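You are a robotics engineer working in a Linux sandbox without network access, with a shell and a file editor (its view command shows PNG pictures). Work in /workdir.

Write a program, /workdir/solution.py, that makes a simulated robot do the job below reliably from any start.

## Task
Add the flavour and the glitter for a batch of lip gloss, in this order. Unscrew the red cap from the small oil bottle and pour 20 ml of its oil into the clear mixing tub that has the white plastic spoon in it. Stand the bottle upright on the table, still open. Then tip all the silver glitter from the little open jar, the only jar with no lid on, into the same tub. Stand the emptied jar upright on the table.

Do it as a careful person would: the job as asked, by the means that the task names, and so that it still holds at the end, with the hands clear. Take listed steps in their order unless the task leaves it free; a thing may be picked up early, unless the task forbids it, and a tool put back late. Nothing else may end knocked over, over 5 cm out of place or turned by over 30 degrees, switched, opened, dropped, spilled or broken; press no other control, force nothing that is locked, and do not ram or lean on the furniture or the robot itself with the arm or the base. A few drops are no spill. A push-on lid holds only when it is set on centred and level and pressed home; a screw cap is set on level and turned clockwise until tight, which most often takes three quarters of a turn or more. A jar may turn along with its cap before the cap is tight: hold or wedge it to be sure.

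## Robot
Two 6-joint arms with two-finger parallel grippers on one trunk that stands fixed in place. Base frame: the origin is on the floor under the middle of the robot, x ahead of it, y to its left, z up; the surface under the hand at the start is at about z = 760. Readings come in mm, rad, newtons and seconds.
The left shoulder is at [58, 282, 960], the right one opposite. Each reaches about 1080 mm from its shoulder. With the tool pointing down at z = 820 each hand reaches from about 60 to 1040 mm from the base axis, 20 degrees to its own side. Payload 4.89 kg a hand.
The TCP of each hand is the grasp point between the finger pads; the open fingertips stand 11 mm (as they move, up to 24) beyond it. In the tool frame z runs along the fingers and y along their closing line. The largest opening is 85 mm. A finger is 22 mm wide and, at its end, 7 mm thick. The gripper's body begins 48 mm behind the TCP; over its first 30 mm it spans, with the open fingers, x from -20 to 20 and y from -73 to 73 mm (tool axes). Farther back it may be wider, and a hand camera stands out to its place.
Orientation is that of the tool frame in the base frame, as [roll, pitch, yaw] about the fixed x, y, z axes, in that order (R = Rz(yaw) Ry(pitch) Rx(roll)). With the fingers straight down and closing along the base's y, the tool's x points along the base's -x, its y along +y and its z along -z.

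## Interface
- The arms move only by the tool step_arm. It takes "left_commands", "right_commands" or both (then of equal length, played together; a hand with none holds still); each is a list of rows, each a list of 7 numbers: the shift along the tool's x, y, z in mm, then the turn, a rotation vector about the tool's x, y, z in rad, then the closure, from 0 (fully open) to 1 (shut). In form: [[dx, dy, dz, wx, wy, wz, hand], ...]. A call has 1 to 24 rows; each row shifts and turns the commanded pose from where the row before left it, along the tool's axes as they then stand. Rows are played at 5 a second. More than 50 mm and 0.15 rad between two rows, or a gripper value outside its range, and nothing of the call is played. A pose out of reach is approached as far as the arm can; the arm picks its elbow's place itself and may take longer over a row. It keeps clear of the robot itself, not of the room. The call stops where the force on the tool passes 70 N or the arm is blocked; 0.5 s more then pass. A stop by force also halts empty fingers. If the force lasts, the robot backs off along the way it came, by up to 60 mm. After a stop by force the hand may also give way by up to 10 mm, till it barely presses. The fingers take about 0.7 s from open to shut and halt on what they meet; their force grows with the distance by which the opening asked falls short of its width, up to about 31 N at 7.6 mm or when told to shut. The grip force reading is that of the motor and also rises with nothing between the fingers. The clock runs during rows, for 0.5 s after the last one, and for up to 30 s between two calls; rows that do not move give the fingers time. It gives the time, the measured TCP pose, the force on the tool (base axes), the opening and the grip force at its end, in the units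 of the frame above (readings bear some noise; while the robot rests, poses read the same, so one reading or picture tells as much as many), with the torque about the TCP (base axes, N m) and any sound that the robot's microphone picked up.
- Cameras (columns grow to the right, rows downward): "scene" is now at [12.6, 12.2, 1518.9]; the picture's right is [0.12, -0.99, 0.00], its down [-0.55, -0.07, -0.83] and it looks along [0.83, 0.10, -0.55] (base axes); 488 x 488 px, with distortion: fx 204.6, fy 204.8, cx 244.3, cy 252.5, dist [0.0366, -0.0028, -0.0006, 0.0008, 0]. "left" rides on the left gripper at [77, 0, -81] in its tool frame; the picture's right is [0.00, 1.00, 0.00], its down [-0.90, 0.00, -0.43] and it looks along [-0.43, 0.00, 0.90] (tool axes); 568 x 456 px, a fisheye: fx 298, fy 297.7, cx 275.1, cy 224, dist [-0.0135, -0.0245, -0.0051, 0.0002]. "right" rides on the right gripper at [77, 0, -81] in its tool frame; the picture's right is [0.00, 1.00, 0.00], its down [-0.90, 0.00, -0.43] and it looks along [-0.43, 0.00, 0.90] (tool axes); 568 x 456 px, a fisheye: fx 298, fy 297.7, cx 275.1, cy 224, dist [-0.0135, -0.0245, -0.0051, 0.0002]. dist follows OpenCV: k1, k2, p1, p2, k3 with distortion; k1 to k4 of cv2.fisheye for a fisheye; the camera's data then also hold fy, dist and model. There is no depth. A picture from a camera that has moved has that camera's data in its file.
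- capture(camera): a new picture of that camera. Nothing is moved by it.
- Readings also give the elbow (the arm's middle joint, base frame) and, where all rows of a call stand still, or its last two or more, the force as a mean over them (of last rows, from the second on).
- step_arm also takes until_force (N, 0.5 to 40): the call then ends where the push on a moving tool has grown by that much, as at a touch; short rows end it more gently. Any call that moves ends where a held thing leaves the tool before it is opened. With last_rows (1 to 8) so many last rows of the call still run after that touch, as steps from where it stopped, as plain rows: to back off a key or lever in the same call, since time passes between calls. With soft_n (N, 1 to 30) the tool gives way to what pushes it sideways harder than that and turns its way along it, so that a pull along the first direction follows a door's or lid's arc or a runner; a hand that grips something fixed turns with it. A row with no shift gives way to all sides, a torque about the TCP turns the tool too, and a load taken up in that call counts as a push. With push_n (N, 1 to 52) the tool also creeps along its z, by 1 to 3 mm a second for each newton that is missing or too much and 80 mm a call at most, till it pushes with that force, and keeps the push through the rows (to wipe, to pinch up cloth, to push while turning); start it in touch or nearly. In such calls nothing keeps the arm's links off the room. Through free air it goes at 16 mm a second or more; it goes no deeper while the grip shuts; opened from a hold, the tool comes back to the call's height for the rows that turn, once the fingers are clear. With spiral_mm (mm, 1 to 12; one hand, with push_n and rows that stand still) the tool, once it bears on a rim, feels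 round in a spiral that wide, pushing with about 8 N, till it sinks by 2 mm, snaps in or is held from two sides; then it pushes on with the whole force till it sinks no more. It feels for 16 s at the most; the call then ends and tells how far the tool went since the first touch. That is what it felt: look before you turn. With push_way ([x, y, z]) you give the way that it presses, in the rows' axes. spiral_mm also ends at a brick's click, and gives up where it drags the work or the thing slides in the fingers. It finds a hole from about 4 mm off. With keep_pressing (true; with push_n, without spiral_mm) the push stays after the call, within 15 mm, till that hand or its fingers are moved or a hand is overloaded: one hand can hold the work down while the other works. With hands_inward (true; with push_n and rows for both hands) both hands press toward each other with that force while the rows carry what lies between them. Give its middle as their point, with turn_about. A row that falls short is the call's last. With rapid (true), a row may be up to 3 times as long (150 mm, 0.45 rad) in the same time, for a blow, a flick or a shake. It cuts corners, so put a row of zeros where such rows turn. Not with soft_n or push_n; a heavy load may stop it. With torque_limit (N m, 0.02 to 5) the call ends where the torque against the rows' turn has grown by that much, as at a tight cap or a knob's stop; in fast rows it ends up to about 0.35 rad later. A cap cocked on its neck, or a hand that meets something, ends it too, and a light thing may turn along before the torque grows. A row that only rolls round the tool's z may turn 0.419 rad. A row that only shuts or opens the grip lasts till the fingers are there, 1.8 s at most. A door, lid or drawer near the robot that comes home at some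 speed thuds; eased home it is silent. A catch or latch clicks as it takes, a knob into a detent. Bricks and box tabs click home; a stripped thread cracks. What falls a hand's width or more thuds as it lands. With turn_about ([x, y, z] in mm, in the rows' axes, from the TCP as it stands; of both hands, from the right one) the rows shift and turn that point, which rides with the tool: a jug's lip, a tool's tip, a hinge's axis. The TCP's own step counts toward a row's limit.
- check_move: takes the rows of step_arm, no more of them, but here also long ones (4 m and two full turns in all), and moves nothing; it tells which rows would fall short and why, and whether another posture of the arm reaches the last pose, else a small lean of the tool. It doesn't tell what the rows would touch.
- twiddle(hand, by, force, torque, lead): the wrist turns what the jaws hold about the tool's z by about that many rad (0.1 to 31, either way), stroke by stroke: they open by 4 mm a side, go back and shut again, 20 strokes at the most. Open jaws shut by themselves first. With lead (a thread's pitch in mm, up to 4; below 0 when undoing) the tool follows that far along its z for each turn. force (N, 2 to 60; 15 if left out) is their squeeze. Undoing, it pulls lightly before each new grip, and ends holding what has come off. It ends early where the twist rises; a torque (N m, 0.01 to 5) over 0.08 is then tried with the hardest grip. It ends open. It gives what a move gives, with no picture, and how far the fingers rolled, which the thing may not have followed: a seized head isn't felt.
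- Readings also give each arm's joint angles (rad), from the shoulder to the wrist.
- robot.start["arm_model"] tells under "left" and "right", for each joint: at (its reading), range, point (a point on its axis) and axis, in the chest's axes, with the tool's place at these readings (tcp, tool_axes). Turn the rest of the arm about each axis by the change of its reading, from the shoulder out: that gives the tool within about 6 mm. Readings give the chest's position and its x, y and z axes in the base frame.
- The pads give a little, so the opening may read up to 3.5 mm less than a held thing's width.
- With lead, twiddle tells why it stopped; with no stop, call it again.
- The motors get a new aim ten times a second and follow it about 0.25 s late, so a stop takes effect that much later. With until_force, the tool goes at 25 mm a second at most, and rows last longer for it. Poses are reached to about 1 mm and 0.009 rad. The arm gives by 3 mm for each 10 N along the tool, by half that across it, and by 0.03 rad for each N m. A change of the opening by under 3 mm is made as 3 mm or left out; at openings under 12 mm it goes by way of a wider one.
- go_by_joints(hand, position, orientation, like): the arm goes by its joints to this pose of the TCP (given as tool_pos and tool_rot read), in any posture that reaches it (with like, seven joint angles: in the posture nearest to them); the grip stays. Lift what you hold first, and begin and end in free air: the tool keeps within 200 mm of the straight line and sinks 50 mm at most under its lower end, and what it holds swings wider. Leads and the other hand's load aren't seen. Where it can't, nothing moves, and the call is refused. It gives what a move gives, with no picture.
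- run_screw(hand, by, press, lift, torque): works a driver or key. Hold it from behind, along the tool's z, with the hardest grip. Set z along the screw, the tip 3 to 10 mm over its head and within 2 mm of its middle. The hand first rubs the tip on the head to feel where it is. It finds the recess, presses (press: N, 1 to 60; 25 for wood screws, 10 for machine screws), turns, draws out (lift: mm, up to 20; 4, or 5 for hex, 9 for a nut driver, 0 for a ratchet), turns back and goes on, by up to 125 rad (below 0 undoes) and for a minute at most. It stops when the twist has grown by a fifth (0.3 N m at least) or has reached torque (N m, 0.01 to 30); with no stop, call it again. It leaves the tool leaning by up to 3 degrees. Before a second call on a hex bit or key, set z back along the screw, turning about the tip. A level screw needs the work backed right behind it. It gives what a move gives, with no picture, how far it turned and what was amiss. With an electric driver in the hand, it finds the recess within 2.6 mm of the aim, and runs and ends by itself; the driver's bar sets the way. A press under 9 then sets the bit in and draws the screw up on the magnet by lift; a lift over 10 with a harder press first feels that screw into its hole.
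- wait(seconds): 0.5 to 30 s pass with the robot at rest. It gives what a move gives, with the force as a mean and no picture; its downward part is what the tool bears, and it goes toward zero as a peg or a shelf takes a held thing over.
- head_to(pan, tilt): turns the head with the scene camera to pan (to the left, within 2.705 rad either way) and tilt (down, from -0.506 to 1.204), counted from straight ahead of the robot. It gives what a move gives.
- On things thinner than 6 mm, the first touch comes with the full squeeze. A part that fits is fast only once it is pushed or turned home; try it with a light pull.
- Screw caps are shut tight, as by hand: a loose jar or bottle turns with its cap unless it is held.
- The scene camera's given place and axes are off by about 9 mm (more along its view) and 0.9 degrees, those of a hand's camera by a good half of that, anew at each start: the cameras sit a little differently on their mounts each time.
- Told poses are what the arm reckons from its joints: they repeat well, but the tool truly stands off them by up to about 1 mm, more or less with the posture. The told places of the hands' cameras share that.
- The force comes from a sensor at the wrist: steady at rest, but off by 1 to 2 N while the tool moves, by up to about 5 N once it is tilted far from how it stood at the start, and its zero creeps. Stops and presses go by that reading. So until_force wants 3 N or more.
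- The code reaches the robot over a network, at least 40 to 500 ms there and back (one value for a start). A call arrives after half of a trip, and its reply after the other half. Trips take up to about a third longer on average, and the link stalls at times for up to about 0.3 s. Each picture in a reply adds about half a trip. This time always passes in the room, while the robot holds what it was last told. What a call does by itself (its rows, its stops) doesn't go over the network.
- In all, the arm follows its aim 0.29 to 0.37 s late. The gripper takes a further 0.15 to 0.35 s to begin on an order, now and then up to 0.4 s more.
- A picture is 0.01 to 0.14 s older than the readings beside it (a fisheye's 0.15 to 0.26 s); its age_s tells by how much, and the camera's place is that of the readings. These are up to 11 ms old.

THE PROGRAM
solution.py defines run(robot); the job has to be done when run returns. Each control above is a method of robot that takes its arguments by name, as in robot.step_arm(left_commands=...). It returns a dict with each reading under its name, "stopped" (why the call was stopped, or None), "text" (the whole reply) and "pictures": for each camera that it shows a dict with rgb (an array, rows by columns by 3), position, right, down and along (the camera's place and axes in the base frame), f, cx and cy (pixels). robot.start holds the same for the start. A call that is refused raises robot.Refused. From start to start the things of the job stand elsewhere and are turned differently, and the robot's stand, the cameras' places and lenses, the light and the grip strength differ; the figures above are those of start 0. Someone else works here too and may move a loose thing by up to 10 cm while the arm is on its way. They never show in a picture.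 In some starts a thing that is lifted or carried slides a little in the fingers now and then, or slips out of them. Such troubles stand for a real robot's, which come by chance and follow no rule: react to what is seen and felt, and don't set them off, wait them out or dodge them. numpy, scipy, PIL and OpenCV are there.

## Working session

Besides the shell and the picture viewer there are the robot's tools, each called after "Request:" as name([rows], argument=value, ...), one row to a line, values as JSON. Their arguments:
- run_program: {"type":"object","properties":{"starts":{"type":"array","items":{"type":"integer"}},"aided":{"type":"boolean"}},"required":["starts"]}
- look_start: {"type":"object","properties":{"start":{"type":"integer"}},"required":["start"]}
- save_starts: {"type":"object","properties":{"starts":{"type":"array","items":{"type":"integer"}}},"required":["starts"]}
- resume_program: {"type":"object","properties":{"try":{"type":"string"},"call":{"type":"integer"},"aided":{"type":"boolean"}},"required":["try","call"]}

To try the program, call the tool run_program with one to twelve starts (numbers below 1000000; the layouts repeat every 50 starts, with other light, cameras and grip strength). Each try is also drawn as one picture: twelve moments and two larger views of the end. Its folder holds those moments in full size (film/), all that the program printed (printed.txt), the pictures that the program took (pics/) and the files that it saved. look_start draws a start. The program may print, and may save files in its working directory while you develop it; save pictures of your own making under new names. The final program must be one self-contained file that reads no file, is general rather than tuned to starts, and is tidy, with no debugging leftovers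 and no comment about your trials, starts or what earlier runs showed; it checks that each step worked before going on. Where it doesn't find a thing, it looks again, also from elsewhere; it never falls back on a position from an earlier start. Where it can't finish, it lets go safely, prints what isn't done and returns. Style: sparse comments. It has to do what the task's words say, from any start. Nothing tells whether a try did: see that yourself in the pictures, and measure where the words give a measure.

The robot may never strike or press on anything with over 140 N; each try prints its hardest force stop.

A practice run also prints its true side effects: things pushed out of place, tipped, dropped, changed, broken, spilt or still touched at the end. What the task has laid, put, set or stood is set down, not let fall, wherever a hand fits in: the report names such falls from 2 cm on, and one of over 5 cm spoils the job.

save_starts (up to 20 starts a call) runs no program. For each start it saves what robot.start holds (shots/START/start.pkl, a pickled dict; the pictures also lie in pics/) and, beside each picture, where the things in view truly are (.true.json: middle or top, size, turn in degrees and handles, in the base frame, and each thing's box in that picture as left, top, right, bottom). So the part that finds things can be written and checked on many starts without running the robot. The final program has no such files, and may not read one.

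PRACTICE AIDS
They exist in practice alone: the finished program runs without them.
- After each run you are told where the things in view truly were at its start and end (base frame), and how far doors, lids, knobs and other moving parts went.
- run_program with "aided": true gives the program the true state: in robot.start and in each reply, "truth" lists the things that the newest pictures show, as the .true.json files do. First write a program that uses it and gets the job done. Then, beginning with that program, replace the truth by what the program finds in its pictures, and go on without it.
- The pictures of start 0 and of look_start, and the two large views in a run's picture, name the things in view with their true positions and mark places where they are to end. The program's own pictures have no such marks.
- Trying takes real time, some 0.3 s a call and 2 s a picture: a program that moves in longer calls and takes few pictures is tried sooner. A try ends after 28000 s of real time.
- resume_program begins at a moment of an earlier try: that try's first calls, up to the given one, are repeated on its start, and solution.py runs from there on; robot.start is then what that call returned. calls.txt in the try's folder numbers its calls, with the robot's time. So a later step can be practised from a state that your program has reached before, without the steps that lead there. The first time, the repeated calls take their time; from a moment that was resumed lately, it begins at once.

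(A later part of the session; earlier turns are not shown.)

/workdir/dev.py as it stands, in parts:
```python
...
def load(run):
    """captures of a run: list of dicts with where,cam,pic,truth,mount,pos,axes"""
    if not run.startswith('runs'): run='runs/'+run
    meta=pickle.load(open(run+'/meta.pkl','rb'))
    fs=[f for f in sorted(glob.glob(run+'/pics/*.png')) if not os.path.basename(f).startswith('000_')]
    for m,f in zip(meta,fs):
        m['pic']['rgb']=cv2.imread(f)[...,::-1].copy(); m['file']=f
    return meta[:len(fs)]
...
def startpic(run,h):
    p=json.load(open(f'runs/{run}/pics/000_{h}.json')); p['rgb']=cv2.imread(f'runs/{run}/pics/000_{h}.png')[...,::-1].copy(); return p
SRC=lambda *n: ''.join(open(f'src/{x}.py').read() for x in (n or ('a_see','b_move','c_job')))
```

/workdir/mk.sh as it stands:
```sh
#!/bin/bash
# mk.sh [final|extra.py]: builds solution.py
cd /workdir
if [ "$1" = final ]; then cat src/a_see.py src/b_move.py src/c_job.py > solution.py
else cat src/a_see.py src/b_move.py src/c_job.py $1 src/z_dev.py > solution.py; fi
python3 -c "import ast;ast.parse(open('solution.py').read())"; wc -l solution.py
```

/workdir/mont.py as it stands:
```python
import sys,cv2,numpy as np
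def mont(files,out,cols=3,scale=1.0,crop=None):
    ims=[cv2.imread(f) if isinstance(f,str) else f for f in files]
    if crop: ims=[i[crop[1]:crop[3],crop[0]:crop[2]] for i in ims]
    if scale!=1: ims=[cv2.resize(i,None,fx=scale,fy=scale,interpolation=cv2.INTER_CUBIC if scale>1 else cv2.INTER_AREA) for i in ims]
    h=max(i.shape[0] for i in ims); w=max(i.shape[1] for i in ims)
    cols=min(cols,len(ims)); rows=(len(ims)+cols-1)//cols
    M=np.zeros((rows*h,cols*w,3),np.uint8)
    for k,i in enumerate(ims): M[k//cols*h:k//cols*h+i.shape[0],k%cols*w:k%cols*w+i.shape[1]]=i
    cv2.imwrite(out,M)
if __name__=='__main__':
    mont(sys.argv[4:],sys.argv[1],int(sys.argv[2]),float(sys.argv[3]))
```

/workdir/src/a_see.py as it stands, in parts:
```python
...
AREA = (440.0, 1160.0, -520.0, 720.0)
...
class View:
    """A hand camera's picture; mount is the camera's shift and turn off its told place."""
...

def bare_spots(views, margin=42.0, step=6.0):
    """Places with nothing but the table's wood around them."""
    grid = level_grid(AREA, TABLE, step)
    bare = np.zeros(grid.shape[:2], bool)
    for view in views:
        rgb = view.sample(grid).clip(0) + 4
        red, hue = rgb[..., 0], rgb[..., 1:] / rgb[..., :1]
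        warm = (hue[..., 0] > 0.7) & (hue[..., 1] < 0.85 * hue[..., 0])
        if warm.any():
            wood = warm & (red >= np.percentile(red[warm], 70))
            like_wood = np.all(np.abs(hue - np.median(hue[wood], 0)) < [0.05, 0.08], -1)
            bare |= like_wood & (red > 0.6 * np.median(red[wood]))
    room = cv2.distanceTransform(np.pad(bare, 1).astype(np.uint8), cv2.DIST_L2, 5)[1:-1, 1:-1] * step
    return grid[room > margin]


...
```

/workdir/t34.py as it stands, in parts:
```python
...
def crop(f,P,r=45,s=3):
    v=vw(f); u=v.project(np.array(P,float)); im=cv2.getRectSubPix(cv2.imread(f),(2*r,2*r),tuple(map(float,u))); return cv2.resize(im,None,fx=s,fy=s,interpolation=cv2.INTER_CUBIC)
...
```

Request:
run_program(starts=[40,41,42,43,44,45,46,47,48,49])

```text
start 40: the program ran to its end; ended at 341 s after 175 calls; force stops 0; side effects: none; picture: runs/040_start40/film.png
truly, at the start (base frame, mm): cherry oil bottle middle [629.0, -77.0, 806.0], turned -7.0 degrees; mixing tub middle [860.0, 0.0, 799.0], turned -76.0 degrees; work table top [875.0, -50.0, 760.0], turned -90.0 degrees; glitter jar middle [497.0, -199.0, 776.0], turned 83.0 degrees; lid middle [629.0, -77.0, 849.0], turned -7.0 degrees
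truly, at the end (base frame, mm): cherry oil bottle middle [654.0, 279.0, 806.0], turned 22.0 degrees; mixing tub middle [860.0, 0.0, 799.0], turned -76.0 degrees; work table top [875.0, -50.0, 760.0], turned -90.0 degrees; glitter jar middle [586.0, -190.0, 776.0], turned 50.0 degrees; lid middle [600.0, -350.0, 764.0], turned -90.0 degrees; kitchen scale tare button middle [774.0, 355.0, 779.0], slid to -0.0 (shut 0.0, open 2.0); pigment pouch middle [811.0, -431.0, 763.0], turned -86.0 degrees; pigment pouch middle [808.0, -538.0, 763.0], turned -93.0 degrees; lid middle [780.0, 650.0, 791.0], turned -87.0 degrees; red pouch zip middle [852.0, -428.0, 763.0], turned to -0.0 degrees (shut 0.0, open 70.0); kitchen scale middle [860.0, 410.0, 769.0], turned -90.0 degrees; purple pouch zip middle [850.0, -540.0, 763.0], turned to -0.0 degrees (shut 0.0, open 70.0)
truly, parts that move: kitchen scale tare button slides from 0 (shut) to 2 (open) mm: -0 at the start, -0 to -0 on the way, -0 at the end; blue pouch zip turns from 0 (shut) to 70 (open) degrees: -0 at the start, -0 to -0 on the way, -0 at the end; red pouch zip turns from 0 (shut) to 70 (open) degrees: -0 at the start, -0 to -0 on the way, -0 at the end; purple pouch zip turns from 0 (shut) to 70 (open) degrees: -0 at the start, -0 to -0 on the way, -0 at the end; alcohol spray trigger turns from 0 (shut) to 20 (open) degrees: -0 at the start, -0 to -0 on the way, -0 at the end; oil pump slides from 0 (shut) to 13 (open) mm: -0 at the start, -0 to -0 on the way, -0 at the end
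Oil poured: 19 g by the scale, about 21 ml.
Done.

start 41: the program ran to its end; ended at 289 s after 176 calls; force stops 0; side effects: none; picture: runs/040_start41/film.png
truly, at the start (base frame, mm): cherry oil bottle middle [564.0, 360.0, 806.0], turned 93.0 degrees; mixing tub middle [910.0, 50.0, 799.0], turned -76.0 degrees; work table top [925.0, 0.0, 760.0], turned -90.0 degrees; glitter jar middle [550.0, -280.0, 776.0], turned 175.0 degrees; lid middle [564.0, 360.0, 849.0], turned 93.0 degrees; lid middle [650.0, -300.0, 764.0], turned -90.0 degrees
truly, at the end (base frame, mm): cherry oil bottle middle [651.0, 278.0, 806.0], turned 43.0 degrees; mixing tub middle [910.0, 50.0, 799.0], turned -76.0 degrees; work table top [925.0, 0.0, 760.0], turned -90.0 degrees; glitter jar middle [626.0, -244.0, 776.0], turned 161.0 degrees; lid middle [652.0, -308.0, 764.0], turned -84.0 degrees; kitchen scale tare button middle [824.0, 405.0, 779.0], slid to -0.0 (shut 0.0, open 2.0); pigment pouch middle [858.0, -488.0, 763.0], turned -93.0 degrees; pigment pouch middle [861.0, -381.0, 763.0], turned -86.0 degrees; purple pouch zip middle [900.0, -490.0, 763.0], turned to -0.0 degrees (shut 0.0, open 70.0); kitchen scale middle [910.0, 460.0, 769.0], turned -90.0 degrees
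truly, parts that move: kitchen scale tare button slides from 0 (shut) to 2 (open) mm: -0 at the start, -0 to -0 on the way, -0 at the end; blue pouch zip turns from 0 (shut) to 70 (open) degrees: -0 at the start, -0 to -0 on the way, -0 at the end; purple pouch zip turns from 0 (shut) to 70 (open) degrees: -0 at the start, -0 to -0 on the way, -0 at the end; red pouch zip turns from 0 (shut) to 70 (open) degrees: -0 at the start, -0 to -0 on the way, -0 at the end; alcohol spray trigger turns from 0 (shut) to 20 (open) degrees: -0 at the start, -0 to -0 on the way, -0 at the end; oil pump slides from 0 (shut) to 13 (open) mm: -0 at the start, -0 to -0 on the way, -0 at the end
Oil poured: 19 g by the scale, about 21 ml.
Done.

start 42: the program ran to its end; ended at 329 s after 188 calls; force stops 0; side effects: none; picture: runs/040_start42/film.png
truly, at the start (base frame, mm): cherry oil bottle middle [702.0, 94.0, 806.0], turned 173.0 degrees; mixing tub middle [960.0, -50.0, 799.0], turned -76.0 degrees; work table top [975.0, -100.0, 760.0], turned -90.0 degrees; glitter jar middle [619.0, -47.0, 776.0], turned -170.0 degrees; lid middle [702.0, 94.0, 849.0], turned 173.0 degrees
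truly, at the end (base frame, mm): cherry oil bottle middle [656.0, 278.0, 806.0], turned -178.0 degrees; mixing tub middle [960.0, -50.0, 799.0], turned -76.0 degrees; work table top [975.0, -100.0, 760.0], turned -90.0 degrees; glitter jar middle [679.0, -76.0, 776.0], turned -173.0 degrees; lid middle [700.0, -400.0, 764.0], turned -90.0 degrees; kitchen scale tare button middle [874.0, 305.0, 779.0], slid to -0.0 (shut 0.0, open 2.0); lid middle [880.0, 600.0, 791.0], turned -87.0 degrees
truly, parts that move: kitchen scale tare button slides from 0 (shut) to 2 (open) mm: -0 at the start, -0 to -0 on the way, -0 at the end; blue pouch zip turns from 0 (shut) to 70 (open) degrees: -0 at the start, -0 to -0 on the way, -0 at the end; red pouch zip turns from 0 (shut) to 70 (open) degrees: -0 at the start, -0 to -0 on the way, -0 at the end; oil pump slides from 0 (shut) to 13 (open) mm: -0 at the start, -0 to -0 on the way, -0 at the end; purple pouch zip turns from 0 (shut) to 70 (open) degrees: -0 at the start, -0 to -0 on the way, -0 at the end
Oil poured: 18 g by the scale, about 20 ml.
Done.

start 43: the program ran to its end; ended at 279 s after 224 calls; force stops 0; side effects: none; picture: runs/040_start43/film.png
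truly, at the start (base frame, mm): cherry oil bottle middle [685.0, -14.0, 806.0], turned -94.0 degrees; mixing tub middle [860.0, 0.0, 799.0], turned -76.0 degrees; work table top [875.0, -50.0, 760.0], turned -90.0 degrees; glitter jar middle [663.0, 69.0, 776.0], turned 43.0 degrees; lid middle [685.0, -14.0, 849.0], turned -94.0 degrees; lid middle [600.0, -350.0, 764.0], turned -90.0 degrees; pigment pouch middle [839.0, -140.0, 768.0], turned -42.0 degrees; blue pouch zip middle [867.0, -109.0, 768.0], turned to -0.0 degrees (shut 0.0, open 70.0); pigment pouch middle [811.0, -431.0, 763.0], turned -86.0 degrees; kitchen scale tare button middle [774.0, 355.0, 779.0], slid to -0.0 (shut 0.0, open 2.0)
truly, at the end (base frame, mm): cherry oil bottle middle [650.0, 278.0, 806.0], turned -59.0 degrees; mixing tub middle [860.0, 0.0, 799.0], turned -76.0 degrees; work table top [875.0, -50.0, 760.0], turned -90.0 degrees; glitter jar middle [684.0, 130.0, 776.0], turned 33.0 degrees; lid middle [600.0, -350.0, 764.0], turned -90.0 degrees; kitchen scale tare button middle [774.0, 355.0, 779.0], slid to -0.0 (shut 0.0, open 2.0); pigment pouch middle [811.0, -431.0, 763.0], turned -86.0 degrees; pigment pouch middle [808.0, -538.0, 763.0], turned -93.0 degrees; lid middle [780.0, 650.0, 791.0], turned -87.0 degrees; kitchen scale middle [860.0, 410.0, 769.0], turned -90.0 degrees; red pouch zip middle [852.0, -428.0, 763.0], turned to -0.0 degrees (shut 0.0, open 70.0); lid middle [890.0, 610.0, 849.0], turned -81.0 degrees; purple pouch zip middle [850.0, -540.0, 763.0], turned to -0.0 degrees (shut 0.0, open 70.0)
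truly, parts that move: blue pouch zip turns from 0 (shut) to 70 (open) degrees: -0 at the start, -0 to -0 on the way, -0 at the end; kitchen scale tare button slides from 0 (shut) to 2 (open) mm: -0 at the start, -0 to -0 on the way, -0 at the end; red pouch zip turns from 0 (shut) to 70 (open) degrees: -0 at the start, -0 to -0 on the way, -0 at the end; purple pouch zip turns from 0 (shut) to 70 (open) degrees: -0 at the start, -0 to -0 on the way, -0 at the end; alcohol spray trigger turns from 0 (shut) to 20 (open) degrees: -0 at the start, -0 to -0 on the way, -0 at the end; oil pump slides from 0 (shut) to 13 (open) mm: -0 at the start, -0 to -0 on the way, -0 at the end
Oil poured: 19 g by the scale, about 21 ml.
Done.

start 44: the program ran to its end; ended at 349 s after 174 calls; force stops 0; side effects: none; picture: runs/040_start44/film.png
truly, at the start (base frame, mm): cherry oil bottle middle [604.0, 443.0, 806.0], turned -122.0 degrees; mixing tub middle [860.0, 50.0, 799.0], turned -76.0 degrees; work table top [875.0, 0.0, 760.0], turned -90.0 degrees; glitter jar middle [524.0, -160.0, 776.0], turned -175.0 degrees; lid middle [604.0, 443.0, 849.0], turned -122.0 degrees
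truly, at the end (base frame, mm): cherry oil bottle middle [652.0, 278.0, 806.0], turned -166.0 degrees; mixing tub middle [860.0, 50.0, 799.0], turned -76.0 degrees; work table top [875.0, 0.0, 760.0], turned -90.0 degrees; glitter jar middle [592.0, -130.0, 776.0], turned 170.0 degrees; lid middle [600.0, -300.0, 764.0], turned -90.0 degrees; kitchen scale tare button middle [774.0, 405.0, 779.0], slid to -0.0 (shut 0.0, open 2.0); pigment pouch middle [808.0, -488.0, 763.0], turned -93.0 degrees; pigment pouch middle [811.0, -381.0, 763.0], turned -86.0 degrees; kitchen scale middle [860.0, 460.0, 769.0], turned -90.0 degrees; purple pouch zip middle [850.0, -490.0, 763.0], turned to -0.0 degrees (shut 0.0, open 70.0); red pouch zip middle [852.0, -378.0, 763.0], turned to -0.0 degrees (shut 0.0, open 70.0); mini spatula middle [780.0, -657.0, 763.0], turned -95.0 degrees
truly, parts that move: kitchen scale tare button slides from 0 (shut) to 2 (open) mm: -0 at the start, -0 to -0 on the way, -0 at the end; blue pouch zip turns from 0 (shut) to 70 (open) degrees: -0 at the start, -0 to -0 on the way, -0 at the end; purple pouch zip turns from 0 (shut) to 70 (open) degrees: -0 at the start, -0 to -0 on the way, -0 at the end; red pouch zip turns from 0 (shut) to 70 (open) degrees: -0 at the start, -0 to -0 on the way, -0 at the end; alcohol spray trigger turns from 0 (shut) to 20 (open) degrees: -0 at the start, -0 to -0 on the way, -0 at the end; filler lever turns from 0 (shut) to 50 (open) degrees: -0 at the start, -0 to -0 on the way, -0 at the end; oil pump slides from 0 (shut) to 13 (open) mm: -0 at the start, -0 to -0 on the way, -0 at the end
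Oil poured: 19 g by the scale, about 21 ml.
Done.

start 45: the program ran to its end; ended at 264 s after 171 calls; force stops 0; side effects: none; picture: runs/040_start45/film.png
truly, at the start (base frame, mm): cherry oil bottle middle [493.0, 332.0, 806.0], turned 132.0 degrees; mixing tub middle [860.0, 50.0, 799.0], turned -76.0 degrees; work table top [875.0, 0.0, 760.0], turned -90.0 degrees; glitter jar middle [516.0, -38.0, 776.0], turned -135.0 degrees; lid middle [493.0, 332.0, 849.0], turned 132.0 degrees
truly, at the end (base frame, mm): cherry oil bottle middle [653.0, 277.0, 806.0], turned 84.0 degrees; mixing tub middle [860.0, 50.0, 799.0], turned -76.0 degrees; work table top [875.0, 0.0, 760.0], turned -90.0 degrees; glitter jar middle [579.0, -69.0, 776.0], turned -141.0 degrees; lid middle [600.0, -300.0, 764.0], turned -90.0 degrees; kitchen scale tare button middle [774.0, 405.0, 779.0], slid to -0.0 (shut 0.0, open 2.0); pigment pouch middle [808.0, -488.0, 763.0], turned -93.0 degrees; pigment pouch middle [811.0, -381.0, 763.0], turned -86.0 degrees; kitchen scale middle [860.0, 460.0, 769.0], turned -90.0 degrees; purple pouch zip middle [850.0, -490.0, 763.0], turned to -0.0 degrees (shut 0.0, open 70.0); red pouch zip middle [852.0, -378.0, 763.0], turned to -0.0 degrees (shut 0.0, open 70.0); mini spatula middle [780.0, -657.0, 763.0], turned -95.0 degrees
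truly, parts that move: kitchen scale tare button slides from 0 (shut) to 2 (open) mm: -0 at the start, -0 to -0 on the way, -0 at the end; blue pouch zip turns from 0 (shut) to 70 (open) degrees: -0 at the start, -0 to -0 on the way, -0 at the end; purple pouch zip turns from 0 (shut) to 70 (open) degrees: -0 at the start, -0 to -0 on the way, -0 at the end; red pouch zip turns from 0 (shut) to 70 (open) degrees: -0 at the start, -0 to -0 on the way, -0 at the end; alcohol spray trigger turns from 0 (shut) to 20 (open) degrees: -0 at the start, -0 to -0 on the way, -0 at the end; filler lever turns from 0 (shut) to 50 (open) degrees: -0 at the start, -0 to -0 on the way, -0 at the end; oil pump slides from 0 (shut) to 13 (open) mm: -0 at the start, -0 to -0 on the way, -0 at the end
Oil poured: 20 g by the scale, about 22 ml.
Done.

start 46: the program ran to its end; ended at 309 s after 171 calls; force stops 0; side effects: none; picture: runs/040_start46/film.png
truly, at the start (base frame, mm): cherry oil bottle middle [740.0, 35.0, 806.0], turned -81.0 degrees; mixing tub middle [910.0, 50.0, 799.0], turned -76.0 degrees; work table top [925.0, 0.0, 760.0], turned -90.0 degrees; glitter jar middle [543.0, 67.0, 776.0], turned 118.0 degrees; lid middle [740.0, 35.0, 849.0], turned -81.0 degrees; lid middle [650.0, -300.0, 764.0], turned -90.0 degrees; kitchen scale tare button middle [824.0, 405.0, 779.0], slid to -0.0 (shut 0.0, open 2.0)
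truly, at the end (base frame, mm): cherry oil bottle middle [650.0, 279.0, 806.0], turned -67.0 degrees; mixing tub middle [910.0, 50.0, 799.0], turned -76.0 degrees; work table top [925.0, 0.0, 760.0], turned -90.0 degrees; glitter jar middle [578.0, 117.0, 776.0], turned 120.0 degrees; lid middle [650.0, -300.0, 764.0], turned -90.0 degrees; kitchen scale tare button middle [824.0, 405.0, 779.0], slid to -0.0 (shut 0.0, open 2.0); pigment pouch middle [858.0, -488.0, 763.0], turned -93.0 degrees; pigment pouch middle [861.0, -381.0, 763.0], turned -86.0 degrees; kitchen scale middle [910.0, 460.0, 769.0], turned -90.0 degrees; purple pouch zip middle [900.0, -490.0, 763.0], turned to -0.0 degrees (shut 0.0, open 70.0); red pouch zip middle [902.0, -378.0, 763.0], turned to -0.0 degrees (shut 0.0, open 70.0)
truly, parts that move: kitchen scale tare button slides from 0 (shut) to 2 (open) mm: -0 at the start, -0 to -0 on the way, -0 at the end; blue pouch zip turns from 0 (shut) to 70 (open) degrees: -0 at the start, -0 to -0 on the way, -0 at the end; purple pouch zip turns from 0 (shut) to 70 (open) degrees: -0 at the start, -0 to -0 on the way, -0 at the end; red pouch zip turns from 0 (shut) to 70 (open) degrees: -0 at the start, -0 to -0 on the way, -0 at the end; alcohol spray trigger turns from 0 (shut) to 20 (open) degrees: -0 at the start, -0 to -0 on the way, -0 at the end; oil pump slides from 0 (shut) to 13 (open) mm: -0 at the start, -0 to -0 on the way, -0 at the end
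Oil poured: 20 g by the scale, about 22 ml.
Done.

start 47: the program ran to its end; ended at 304 s after 172 calls; force stops 0; side effects: none; picture: runs/040_start47/film.png
truly, at the start (base frame, mm): cherry oil bottle middle [724.0, 267.0, 806.0], turned 13.0 degrees; mixing tub middle [910.0, -50.0, 799.0], turned -76.0 degrees; work table top [925.0, -100.0, 760.0], turned -90.0 degrees; glitter jar middle [603.0, -270.0, 776.0], turned -26.0 degrees; lid middle [724.0, 267.0, 849.0], turned 13.0 degrees; lid middle [650.0, -400.0, 764.0], turned -90.0 degrees
truly, at the end (base frame, mm): cherry oil bottle middle [652.0, 277.0, 806.0], turned 10.0 degrees; mixing tub middle [910.0, -50.0, 799.0], turned -76.0 degrees; work table top [925.0, -100.0, 760.0], turned -90.0 degrees; glitter jar middle [662.0, -243.0, 776.0], turned -25.0 degrees; lid middle [650.0, -400.0, 764.0], turned -90.0 degrees; kitchen scale tare button middle [824.0, 305.0, 779.0], slid to -0.0 (shut 0.0, open 2.0); lid middle [830.0, 600.0, 791.0], turned -87.0 degrees; pigment pouch middle [861.0, -481.0, 763.0], turned -86.0 degrees; glitter jar middle [830.0, 600.0, 776.0], turned -87.0 degrees; pigment pouch middle [858.0, -588.0, 763.0], turned -93.0 degrees; lid middle [940.0, 560.0, 849.0], turned -81.0 degrees; red pouch zip middle [902.0, -478.0, 763.0], turned to -0.0 degrees (shut 0.0, open 70.0)
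truly, parts that move: kitchen scale tare button slides from 0 (shut) to 2 (open) mm: -0 at the start, -0 to -0 on the way, -0 at the end; blue pouch zip turns from 0 (shut) to 70 (open) degrees: -0 at the start, -0 to -0 on the way, -0 at the end; red pouch zip turns from 0 (shut) to 70 (open) degrees: -0 at the start, -0 to -0 on the way, -0 at the end; purple pouch zip turns from 0 (shut) to 70 (open) degrees: -0 at the start, -0 to -0 on the way, -0 at the end; oil pump slides from 0 (shut) to 13 (open) mm: -0 at the start, -0 to -0 on the way, -0 at the end
Oil poured: 18 g by the scale, about 20 ml.
Done.

start 48: the program ran to its end; ended at 273 s after 172 calls; force stops 0; side effects: none; picture: runs/040_start48/film.png
truly, at the start (base frame, mm): cherry oil bottle middle [672.0, 311.0, 806.0], turned 124.0 degrees; mixing tub middle [910.0, 0.0, 799.0], turned -76.0 degrees; work table top [925.0, -50.0, 760.0], turned -90.0 degrees; glitter jar middle [754.0, -326.0, 776.0], turned 16.0 degrees; lid middle [672.0, 311.0, 849.0], turned 124.0 degrees
truly, at the end (base frame, mm): cherry oil bottle middle [653.0, 273.0, 806.0], turned 112.0 degrees; mixing tub middle [910.0, 0.0, 799.0], turned -76.0 degrees; work table top [925.0, -50.0, 760.0], turned -90.0 degrees; glitter jar middle [669.0, -298.0, 776.0], turned 21.0 degrees; lid middle [650.0, -350.0, 764.0], turned -90.0 degrees; kitchen scale tare button middle [824.0, 355.0, 779.0], slid to -0.0 (shut 0.0, open 2.0); pigment pouch middle [861.0, -431.0, 763.0], turned -86.0 degrees; pigment pouch middle [858.0, -538.0, 763.0], turned -93.0 degrees; red pouch zip middle [902.0, -428.0, 763.0], turned to -0.0 degrees (shut 0.0, open 70.0); kitchen scale middle [910.0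, 410.0, 769.0], turned -90.0 degrees
truly, parts that move: kitchen scale tare button slides from 0 (shut) to 2 (open) mm: -0 at the start, -0 to -0 on the way, -0 at the end; blue pouch zip turns from 0 (shut) to 70 (open) degrees: -0 at the start, -0 to -0 on the way, -0 at the end; red pouch zip turns from 0 (shut) to 70 (open) degrees: -0 at the start, -0 to -0 on the way, -0 at the end; purple pouch zip turns from 0 (shut) to 70 (open) degrees: -0 at the start, -0 to -0 on the way, -0 at the end; alcohol spray trigger turns from 0 (shut) to 20 (open) degrees: -0 at the start, -0 to -0 on the way, -0 at the end; oil pump slides from 0 (shut) to 13 (open) mm: -0 at the start, -0 to -0 on the way, -0 at the end
Oil poured: 19 g by the scale, about 21 ml.
Done.

start 49: the program ran to its end; ended at 289 s after 172 calls; force stops 0; side effects: none; picture: runs/040_start49/film.png
truly, at the start (base frame, mm): cherry oil bottle middle [630.0, 37.0, 806.0], turned 73.0 degrees; mixing tub middle [910.0, 50.0, 799.0], turned -76.0 degrees; work table top [925.0, 0.0, 760.0], turned -90.0 degrees; glitter jar middle [752.0, 1.0, 776.0], turned -161.0 degrees; lid middle [630.0, 37.0, 849.0], turned 73.0 degrees; lid middle [650.0, -300.0, 764.0], turned -90.0 degrees
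truly, at the end (base frame, mm): cherry oil bottle middle [652.0, 278.0, 806.0], turned 81.0 degrees; mixing tub middle [910.0, 50.0, 799.0], turned -76.0 degrees; work table top [925.0, 0.0, 760.0], turned -90.0 degrees; glitter jar middle [687.0, -28.0, 776.0], turned -159.0 degrees; lid middle [650.0, -300.0, 764.0], turned -90.0 degrees; kitchen scale tare button middle [824.0, 405.0, 779.0], slid to -0.0 (shut 0.0, open 2.0); pigment pouch middle [858.0, -488.0, 763.0], turned -93.0 degrees; pigment pouch middle [861.0, -381.0, 763.0], turned -86.0 degrees; kitchen scale middle [910.0, 460.0, 769.0], turned -90.0 degrees; purple pouch zip middle [900.0, -490.0, 763.0], turned to -0.0 degrees (shut 0.0, open 70.0)
truly, parts that move: kitchen scale tare button slides from 0 (shut) to 2 (open) mm: -0 at the start, -0 to -0 on the way, -0 at the end; blue pouch zip turns from 0 (shut) to 70 (open) degrees: -0 at the start, -0 to -0 on the way, -0 at the end; purple pouch zip turns from 0 (shut) to 70 (open) degrees: -0 at the start, -0 to -0 on the way, -0 at the end; red pouch zip turns from 0 (shut) to 70 (open) degrees: -0 at the start, -0 to -0 on the way, -0 at the end; alcohol spray trigger turns from 0 (shut) to 20 (open) degrees: -0 at the start, -0 to -0 on the way, -0 at the end; oil pump slides from 0 (shut) to 13 (open) mm: -0 at the start, -0 to -0 on the way, -0 at the end
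Oil poured: 19 g by the scale, about 21 ml.
Done.
```

```bash
cd /workdir; ls runs/040_start41 runs/040_start41/film; ls runs/040_start41/pics | tail -12; python3 -c "
from PIL import Image
import glob
for f in sorted(glob.glob('runs/040_start41/film/*'))[-4:]: print(f, Image.open(f).size if f.endswith('png') else '')"
```

```text
runs/040_start41:
calls.txt
film
film.png
pics
printed.txt
solution.py

runs/040_start41/film:
00_0s.png
01_17s.png
02_34s.png
03_56s.png
04_75s.png
05_93s.png
06_113s.png
07_135s.png
08_162s.png
09_204s.png
10_243s.png
11_289s.png
184_right.json
184_right.png
188_left.json
188_left.png
191_right.json
191_right.png
193_left.json
193_left.png
203_right.json
203_right.png
209_right.json
209_right.png
runs/040_start41/film/08_162s.png (640, 400)
runs/040_start41/film/09_204s.png (640, 400)
runs/040_start41/film/10_243s.png (640, 400)
runs/040_start41/film/11_289s.png (640, 400)
```

View /workdir/runs/040_start41/film.png

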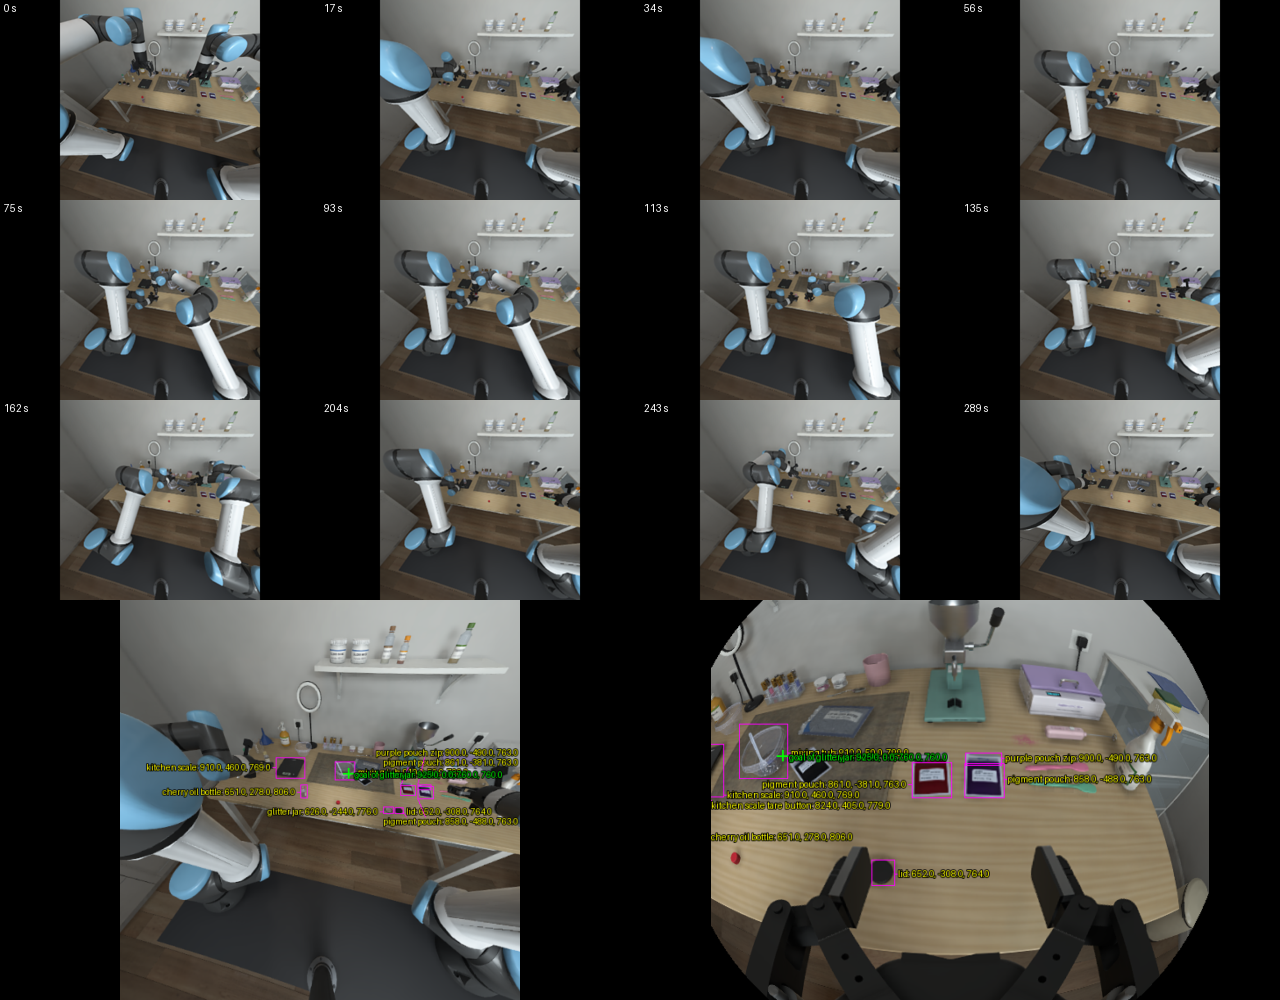

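```bash
cd /workdir && python3 - <<'EOF'
from PIL import Image, ImageDraw
import glob
W,H=250,230
for part,starts in (('a',range(40,45)),('b',range(45,50))):
    M=Image.new('RGB',(W*5,H*4))
    for k,s in enumerate(starts):
        d=f'runs/040_start{s}'
        R=sorted(glob.glob(d+'/pics/*_right.png')); L=sorted(glob.glob(d+'/pics/*_left.png'))
        film=Image.open(d+'/film.png').convert('RGB')
        ims=[Image.open(L[-3]).crop((175,40,375,224)), Image.open(R[-2]).crop((150,170,400,400)), Image.open(R[-1]).crop((205,110,345,239)), film.crop((711,690,861,828))]
        for r,im in enumerate(ims):
            M.paste(im.convert('RGB').resize((W,H),Image.LANCZOS),(k*W,r*H))
        ImageDraw.Draw(M).text((k*W+3,3),str(s),fill='yellow')
    M.save(f'pics/end040{part}.png')
EOF
```

```text
(no output)
```

View /workdir/pics/end040a.png

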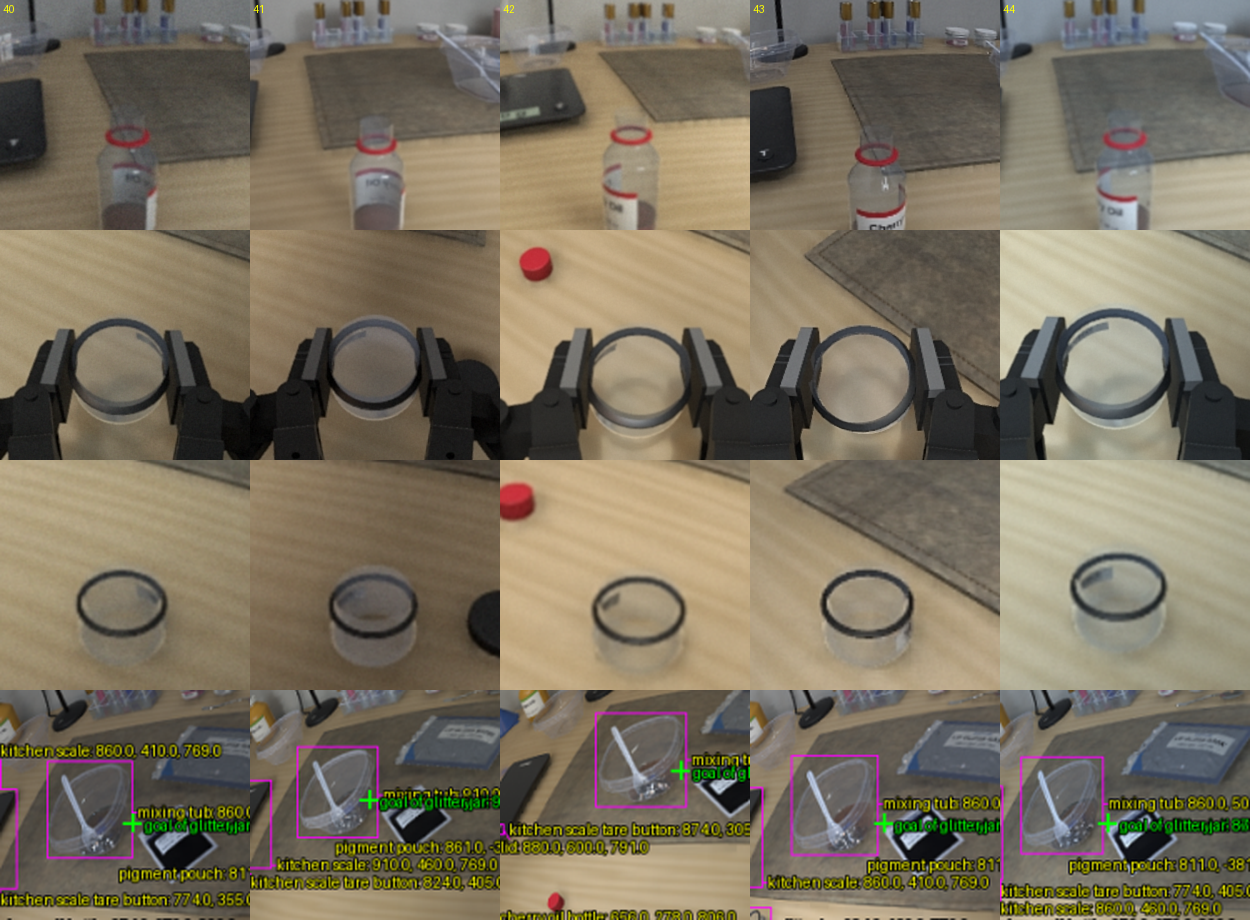

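View /workdir/pics/end040b.png

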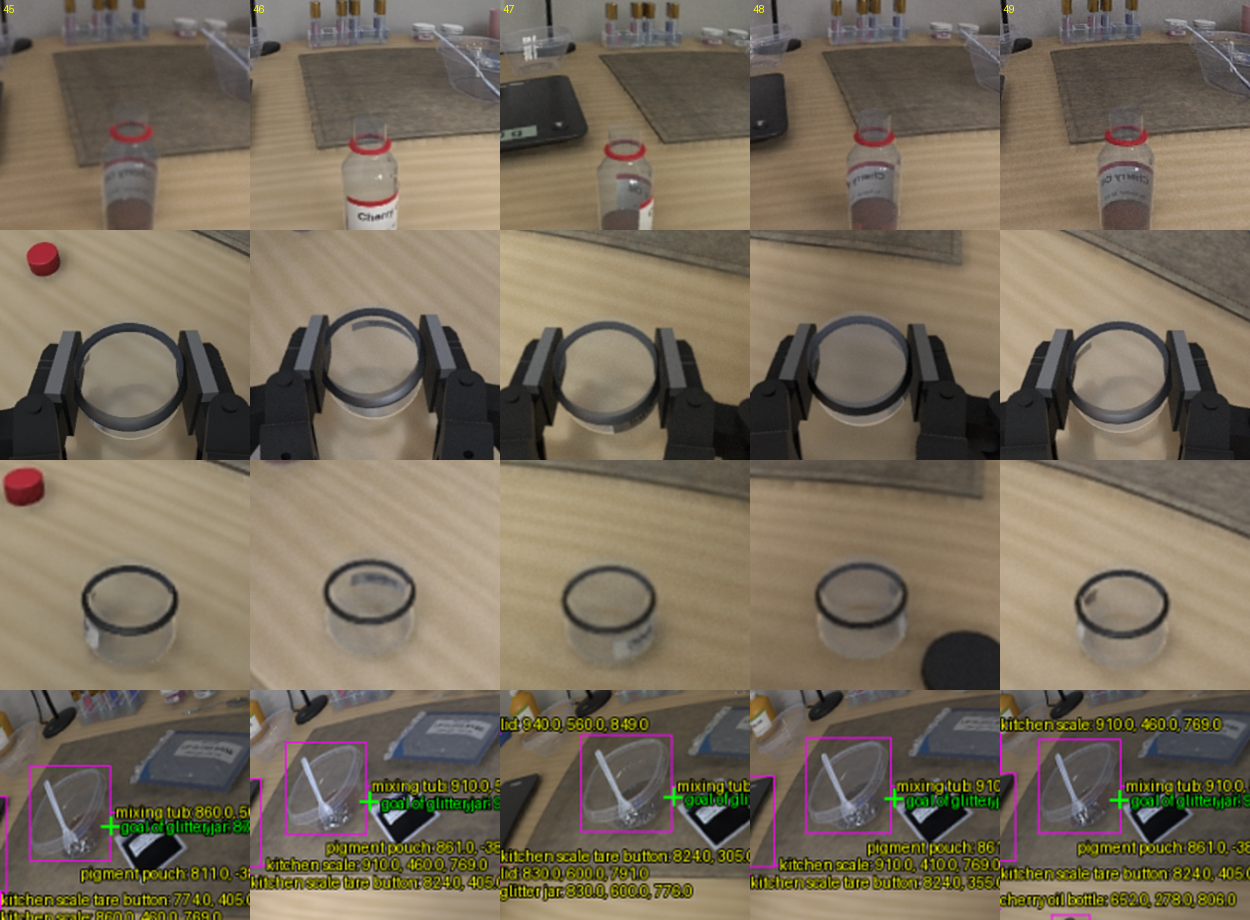

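```bash
cd /workdir && cat dev.py | head -40 && cat > t40.py <<'EOF'
import glob, sys, pickle, numpy as np
from dev import *
S=SRC()
rows=[]
for d in sorted(glob.glob('runs/02[5-8]_*')+glob.glob('runs/037_*')):
    run=d.split('/')[1]
    caps=load(run)
    print(run, [c['where'] for c in caps[:4]], list(caps[0].keys()))
    break
EOF
python3 t40.py; ls runs/037_start38/pics | head
```

```text
import pickle,glob,json,os,sys,time,numpy as np,cv2
from mont import mont
np.set_printoptions(precision=2,suppress=True,linewidth=200)
def load(run):
    """captures of a run: list of dicts with where,cam,pic,truth,mount,pos,axes"""
    if not run.startswith('runs'): run='runs/'+run
    meta=pickle.load(open(run+'/meta.pkl','rb'))
    fs=[f for f in sorted(glob.glob(run+'/pics/*.png')) if not os.path.basename(f).startswith('000_')]
    for m,f in zip(meta,fs):
        m['pic']['rgb']=cv2.imread(f)[...,::-1].copy(); m['file']=f
    return meta[:len(fs)]
def tru(m,name,near=None):
    for t in m['truth'] or []:
        if t['name']==name and (name!='glitter jar' or t['centre'][1]<500): return t
def startpic(run,h):
    p=json.load(open(f'runs/{run}/pics/000_{h}.json')); p['rgb']=cv2.imread(f'runs/{run}/pics/000_{h}.png')[...,::-1].copy(); return p
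SRC=lambda *n: ''.join(open(f'src/{x}.py').read() for x in (n or ('a_see','b_move','c_job')))
025_start1262 ['survey>search>look_at', 'survey>search>look_at', 'survey>search>look_at', 'survey>calibrate>sight_cap'] ['where', 'cam', 'pic', 'truth', 'mount', 'pos', 'axes', 'file']
000_left.json
000_left.png
000_right.json
000_right.png
000_scene.json
000_scene.png
003_left.json
003_left.png
007_right.json
007_right.png
```

```bash
cd /workdir && cat > t40.py <<'EOF'
import glob, sys, pickle, numpy as np
from dev import *
exec(SRC())
ims=[]
for d in sorted(glob.glob('runs/02[5-8]_*')+glob.glob('runs/037_*')):
    run=d.split('/')[1]
    caps=[c for c in load(run) if c['where']=='survey>search>look_at']
    views=[View(startpic(run,h),np.zeros(6)) for h in ('left','right')]+[View(c['pic'],np.zeros(6)) for c in caps]
    out=[]
    for m in (42,60):
        s=bare_spots(views,m)
        dist=lambda p: np.min(np.hypot(*(s[:,:2]-p).T))
        out.append(f"n{len(s)} work{dist([650,220]):.0f} stand{dist([650,280]):.0f} cap{dist([635,50]):.0f}")
    print(run,*out,sep=' | ')
    if len(ims)<12:
        im=np.zeros((120,207,3),np.uint8)
        for m,c in ((1,60),(42,140),(60,255)):
            s=bare_spots(views,m); im[((AREA[1]-s[:,0])/6-1).astype(int),((AREA[3]-s[:,1])/6-1).astype(int)]=c
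        ims.append(cv2.resize(im,None,fx=2,fy=2,interpolation=cv2.INTER_NEAREST))
cv2.imwrite('pics/spots60.png',np.vstack([np.hstack(ims[i:i+3]) for i in range(0,12,3)]))
EOF
python3 t40.py
```

```text
025_start1262 | n7167 work4 stand2 cap3 | n4597 work22 stand2 cap3
025_start1879 | n7735 work2 stand2 cap3 | n5052 work2 stand2 cap3
025_start2203 | n6849 work2 stand2 cap3 | n4389 work2 stand2 cap11
025_start2309 | n7488 work2 stand2 cap3 | n4881 work2 stand2 cap3
025_start2417 | n7004 work2 stand2 cap34 | n4365 work2 stand2 cap51
025_start251 | n7156 work2 stand2 cap3 | n4593 work2 stand2 cap3
025_start2526 | n6888 work2 stand2 cap3 | n4418 work2 stand2 cap3
025_start314 | n7426 work2 stand2 cap3 | n4808 work2 stand2 cap16
025_start352 | n6733 work2 stand32 cap3 | n4317 work2 stand50 cap3
025_start655 | n8131 work2 stand2 cap3 | n5527 work2 stand2 cap3
025_start718 | n6582 work2 stand2 cap47 | n4317 work2 stand2 cap66
025_start920 | n7684 work2 stand2 cap3 | n5094 work2 stand2 cap3
026_start3000 | n6908 work6 stand2 cap3 | n4250 work25 stand16 cap18
026_start3104 | n6981 work2 stand2 cap12 | n4594 work2 stand2 cap30
026_start3206 | n6403 work2 stand2 cap3 | n4390 work2 stand2 cap3
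026_start3307 | n6311 work6 stand2 cap3 | n4144 work20 stand2 cap3
026_start3408 | n7154 work2 stand2 cap15 | n4888 work2 stand2 cap32
026_start3510 | n7760 work2 stand2 cap3 | n4877 work12 stand2 cap3
026_start3611 | n6803 work2 stand2 cap3 | n4399 work2 stand2 cap3
026_start3713 | n6912 work2 stand2 cap3 | n4554 work2 stand2 cap3
026_start3815 | n7391 work2 stand2 cap3 | n5105 work2 stand2 cap3
026_start3916 | n7709 work2 stand2 cap3 | n4955 work2 stand4 cap3
026_start4019 | n7137 work2 stand2 cap3 | n4693 work2 stand2 cap3
026_start4121 | n7036 work2 stand2 cap43 | n4926 work2 stand2 cap61
027_start3916 | n7692 work2 stand2 cap3 | n4959 work2 stand4 cap3
027_start5022 | n8468 work2 stand2 cap3 | n5708 work2 stand2 cap3
027_start5123 | n6489 work2 stand2 cap3 | n4486 work2 stand2 cap3
027_start5224 | n7358 work2 stand2 cap3 | n4739 work2 stand2 cap19
027_start5325 | n7107 work2 stand2 cap3 | n4639 work2 stand2 cap3
027_start5427 | n7031 work2 stand2 cap3 | n4543 work2 stand2 cap22
027_start5528 | n7445 work2 stand2 cap3 | n5123 work2 stand2 cap3
027_start5629 | n7287 work2 stand2 cap3 | n4662 work2 stand2 cap3
027_start5702 | n6496 work2 stand38 cap3 | n4161 work2 stand56 cap3
027_start5805 | n7451 work2 stand2 cap3 | n5063 work2 stand2 cap3
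027_start5909 | n7623 work2 stand2 cap3 | n5068 work2 stand2 cap3
027_start6014 | n7082 work2 stand2 cap3 | n4617 work2 stand2 cap19
028_start5224 | n7548 work2 stand2 cap3 | n4901 work2 stand2 cap19
028_start7001 | n7355 work2 stand2 cap3 | n4882 work2 stand2 cap3
028_start7103 | n6866 work2 stand2 cap3 | n4339 work2 stand2 cap7
028_start7206 | n6751 work2 stand2 cap3 | n4535 work2 stand2 cap3
028_start7308 | n6667 work2 stand2 cap20 | n4569 work2 stand2 cap39
028_start7412 | n7341 work2 stand2 cap3 | n4807 work7 stand2 cap3
028_start7517 | n6606 work2 stand2 cap40 | n4102 work2 stand2 cap62
028_start7620 | n6978 work2 stand2 cap3 | n4638 work2 stand2 cap3
028_start7723 | n7358 work2 stand2 cap3 | n5065 work2 stand2 cap3
028_start7826 | n6599 work2 stand2 cap3 | n4341 work2 stand2 cap3
028_start7927 | n6694 work2 stand2 cap7 | n4420 work2 stand2 cap23
028_start8029 | n8321 work2 stand2 cap3 | n5141 work2 stand2 cap3
037_start32 | n7387 work2 stand4 cap3 | n4829 work18 stand21 cap19
037_start38 | n7439 work2 stand2 cap3 | n5081 work2 stand2 cap3
037_start5427 | n7038 work2 stand2 cap3 | n4563 work2 stand2 cap22
037_start6101 | n6627 work2 stand2 cap3 | n4348 work2 stand2 cap3
037_start6204 | n7081 work2 stand2 cap7 | n4539 work2 stand2 cap23
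037_start6308 | n7011 work2 stand2 cap15 | n4841 work2 stand2 cap34
037_start6411 | n6998 work2 stand2 cap3 | n4488 work2 stand2 cap3
037_start6517 | n7646 work2 stand2 cap3 | n5081 work2 stand2 cap3
037_start6620 | n6911 work2 stand2 cap3 | n4588 work2 stand2 cap3
037_start6726 | n7207 work2 stand2 cap3 | n4758 work2 stand2 cap3
037_start6833 | n8196 work2 stand2 cap3 | n5532 work2 stand2 cap3
037_start6937 | n7546 work2 stand2 cap3 | n4954 work2 stand2 cap3
```

View /workdir/pics/spots60.png

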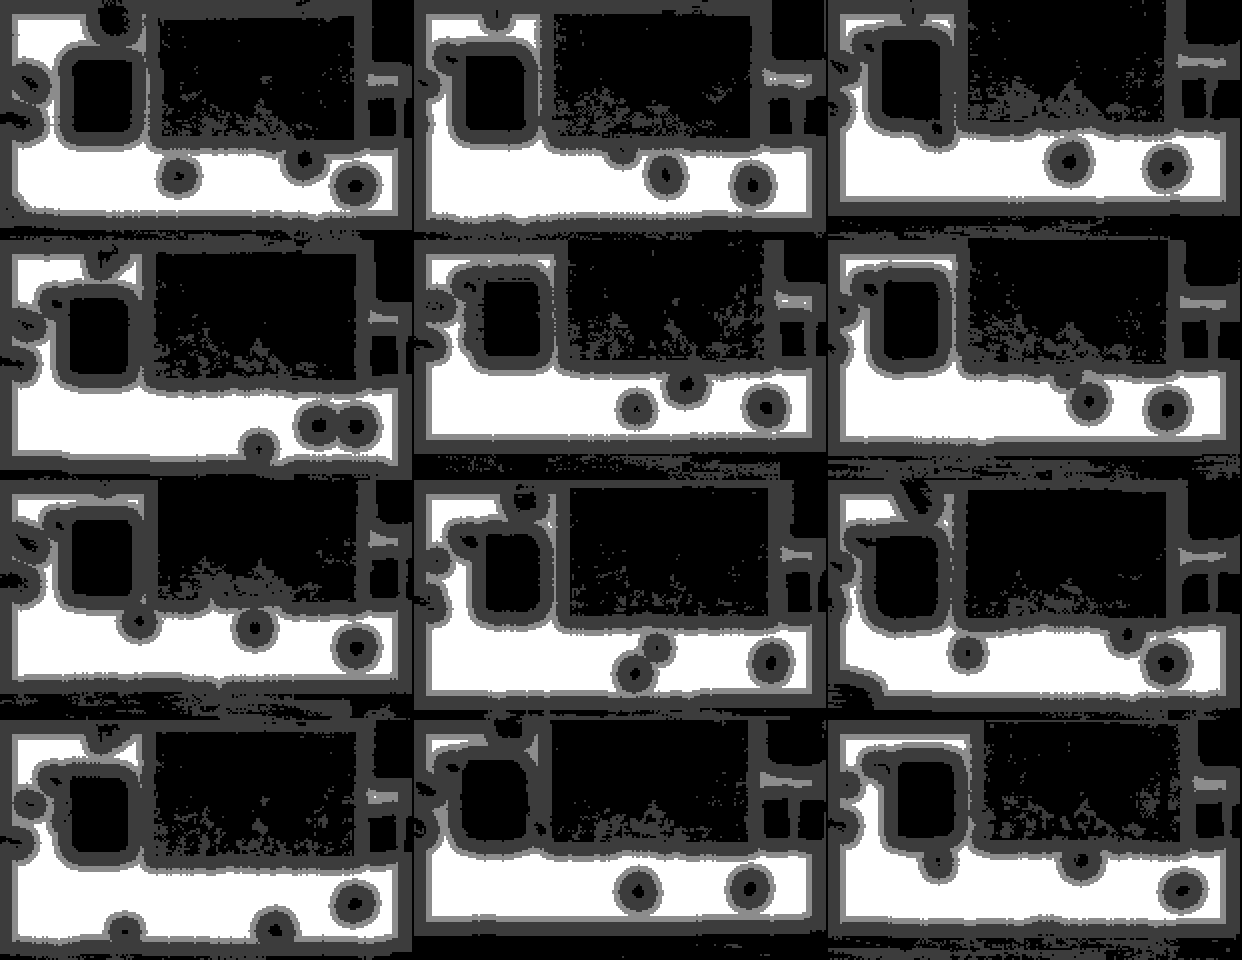

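```bash
cd /workdir && sed -i 's/def bare_spots(views, margin=42.0, step=6.0)/def bare_spots(views, margin=60.0, step=6.0)/' src/a_see.py && ./mk.sh final && diff bak/final_040.py solution.py; cp solution.py bak/final_041.py; ls runs | sed 's/.*start//' | sort -n | uniq | tr '\n' ' '
```

```text
1286 solution.py
392c392
< def bare_spots(views, margin=42.0, step=6.0):
---
> def bare_spots(views, margin=60.0, step=6.0):
0 1 2 3 4 5 6 7 8 9 10 11 12 13 14 15 16 17 18 19 20 21 22 23 24 25 26 27 28 29 30 31 32 33 34 35 36 37 38 39 40 41 42 43 44 45 46 47 48 49 52 55 63 65 69 107 150 213 251 314 352 415 453 516 554 617 655 718 756 819 858 920 959 1021 1060 1122 1161 1223 1262 1374 1475 1576 1677 1778 1879 1972 2058 2156 2203 2309 2417 2526 3000 3104 3206 3307 3408 3510 3611 3713 3815 3916 4019 4121 5022 5123 5224 5325 5427 5528 5629 5702 5805 5909 6014 6101 6204 6308 6411 6517 6620 6726 6833 6937 7001 7103 7206 7308 7412 7517 7620 7723 7826 7927 8029 
```

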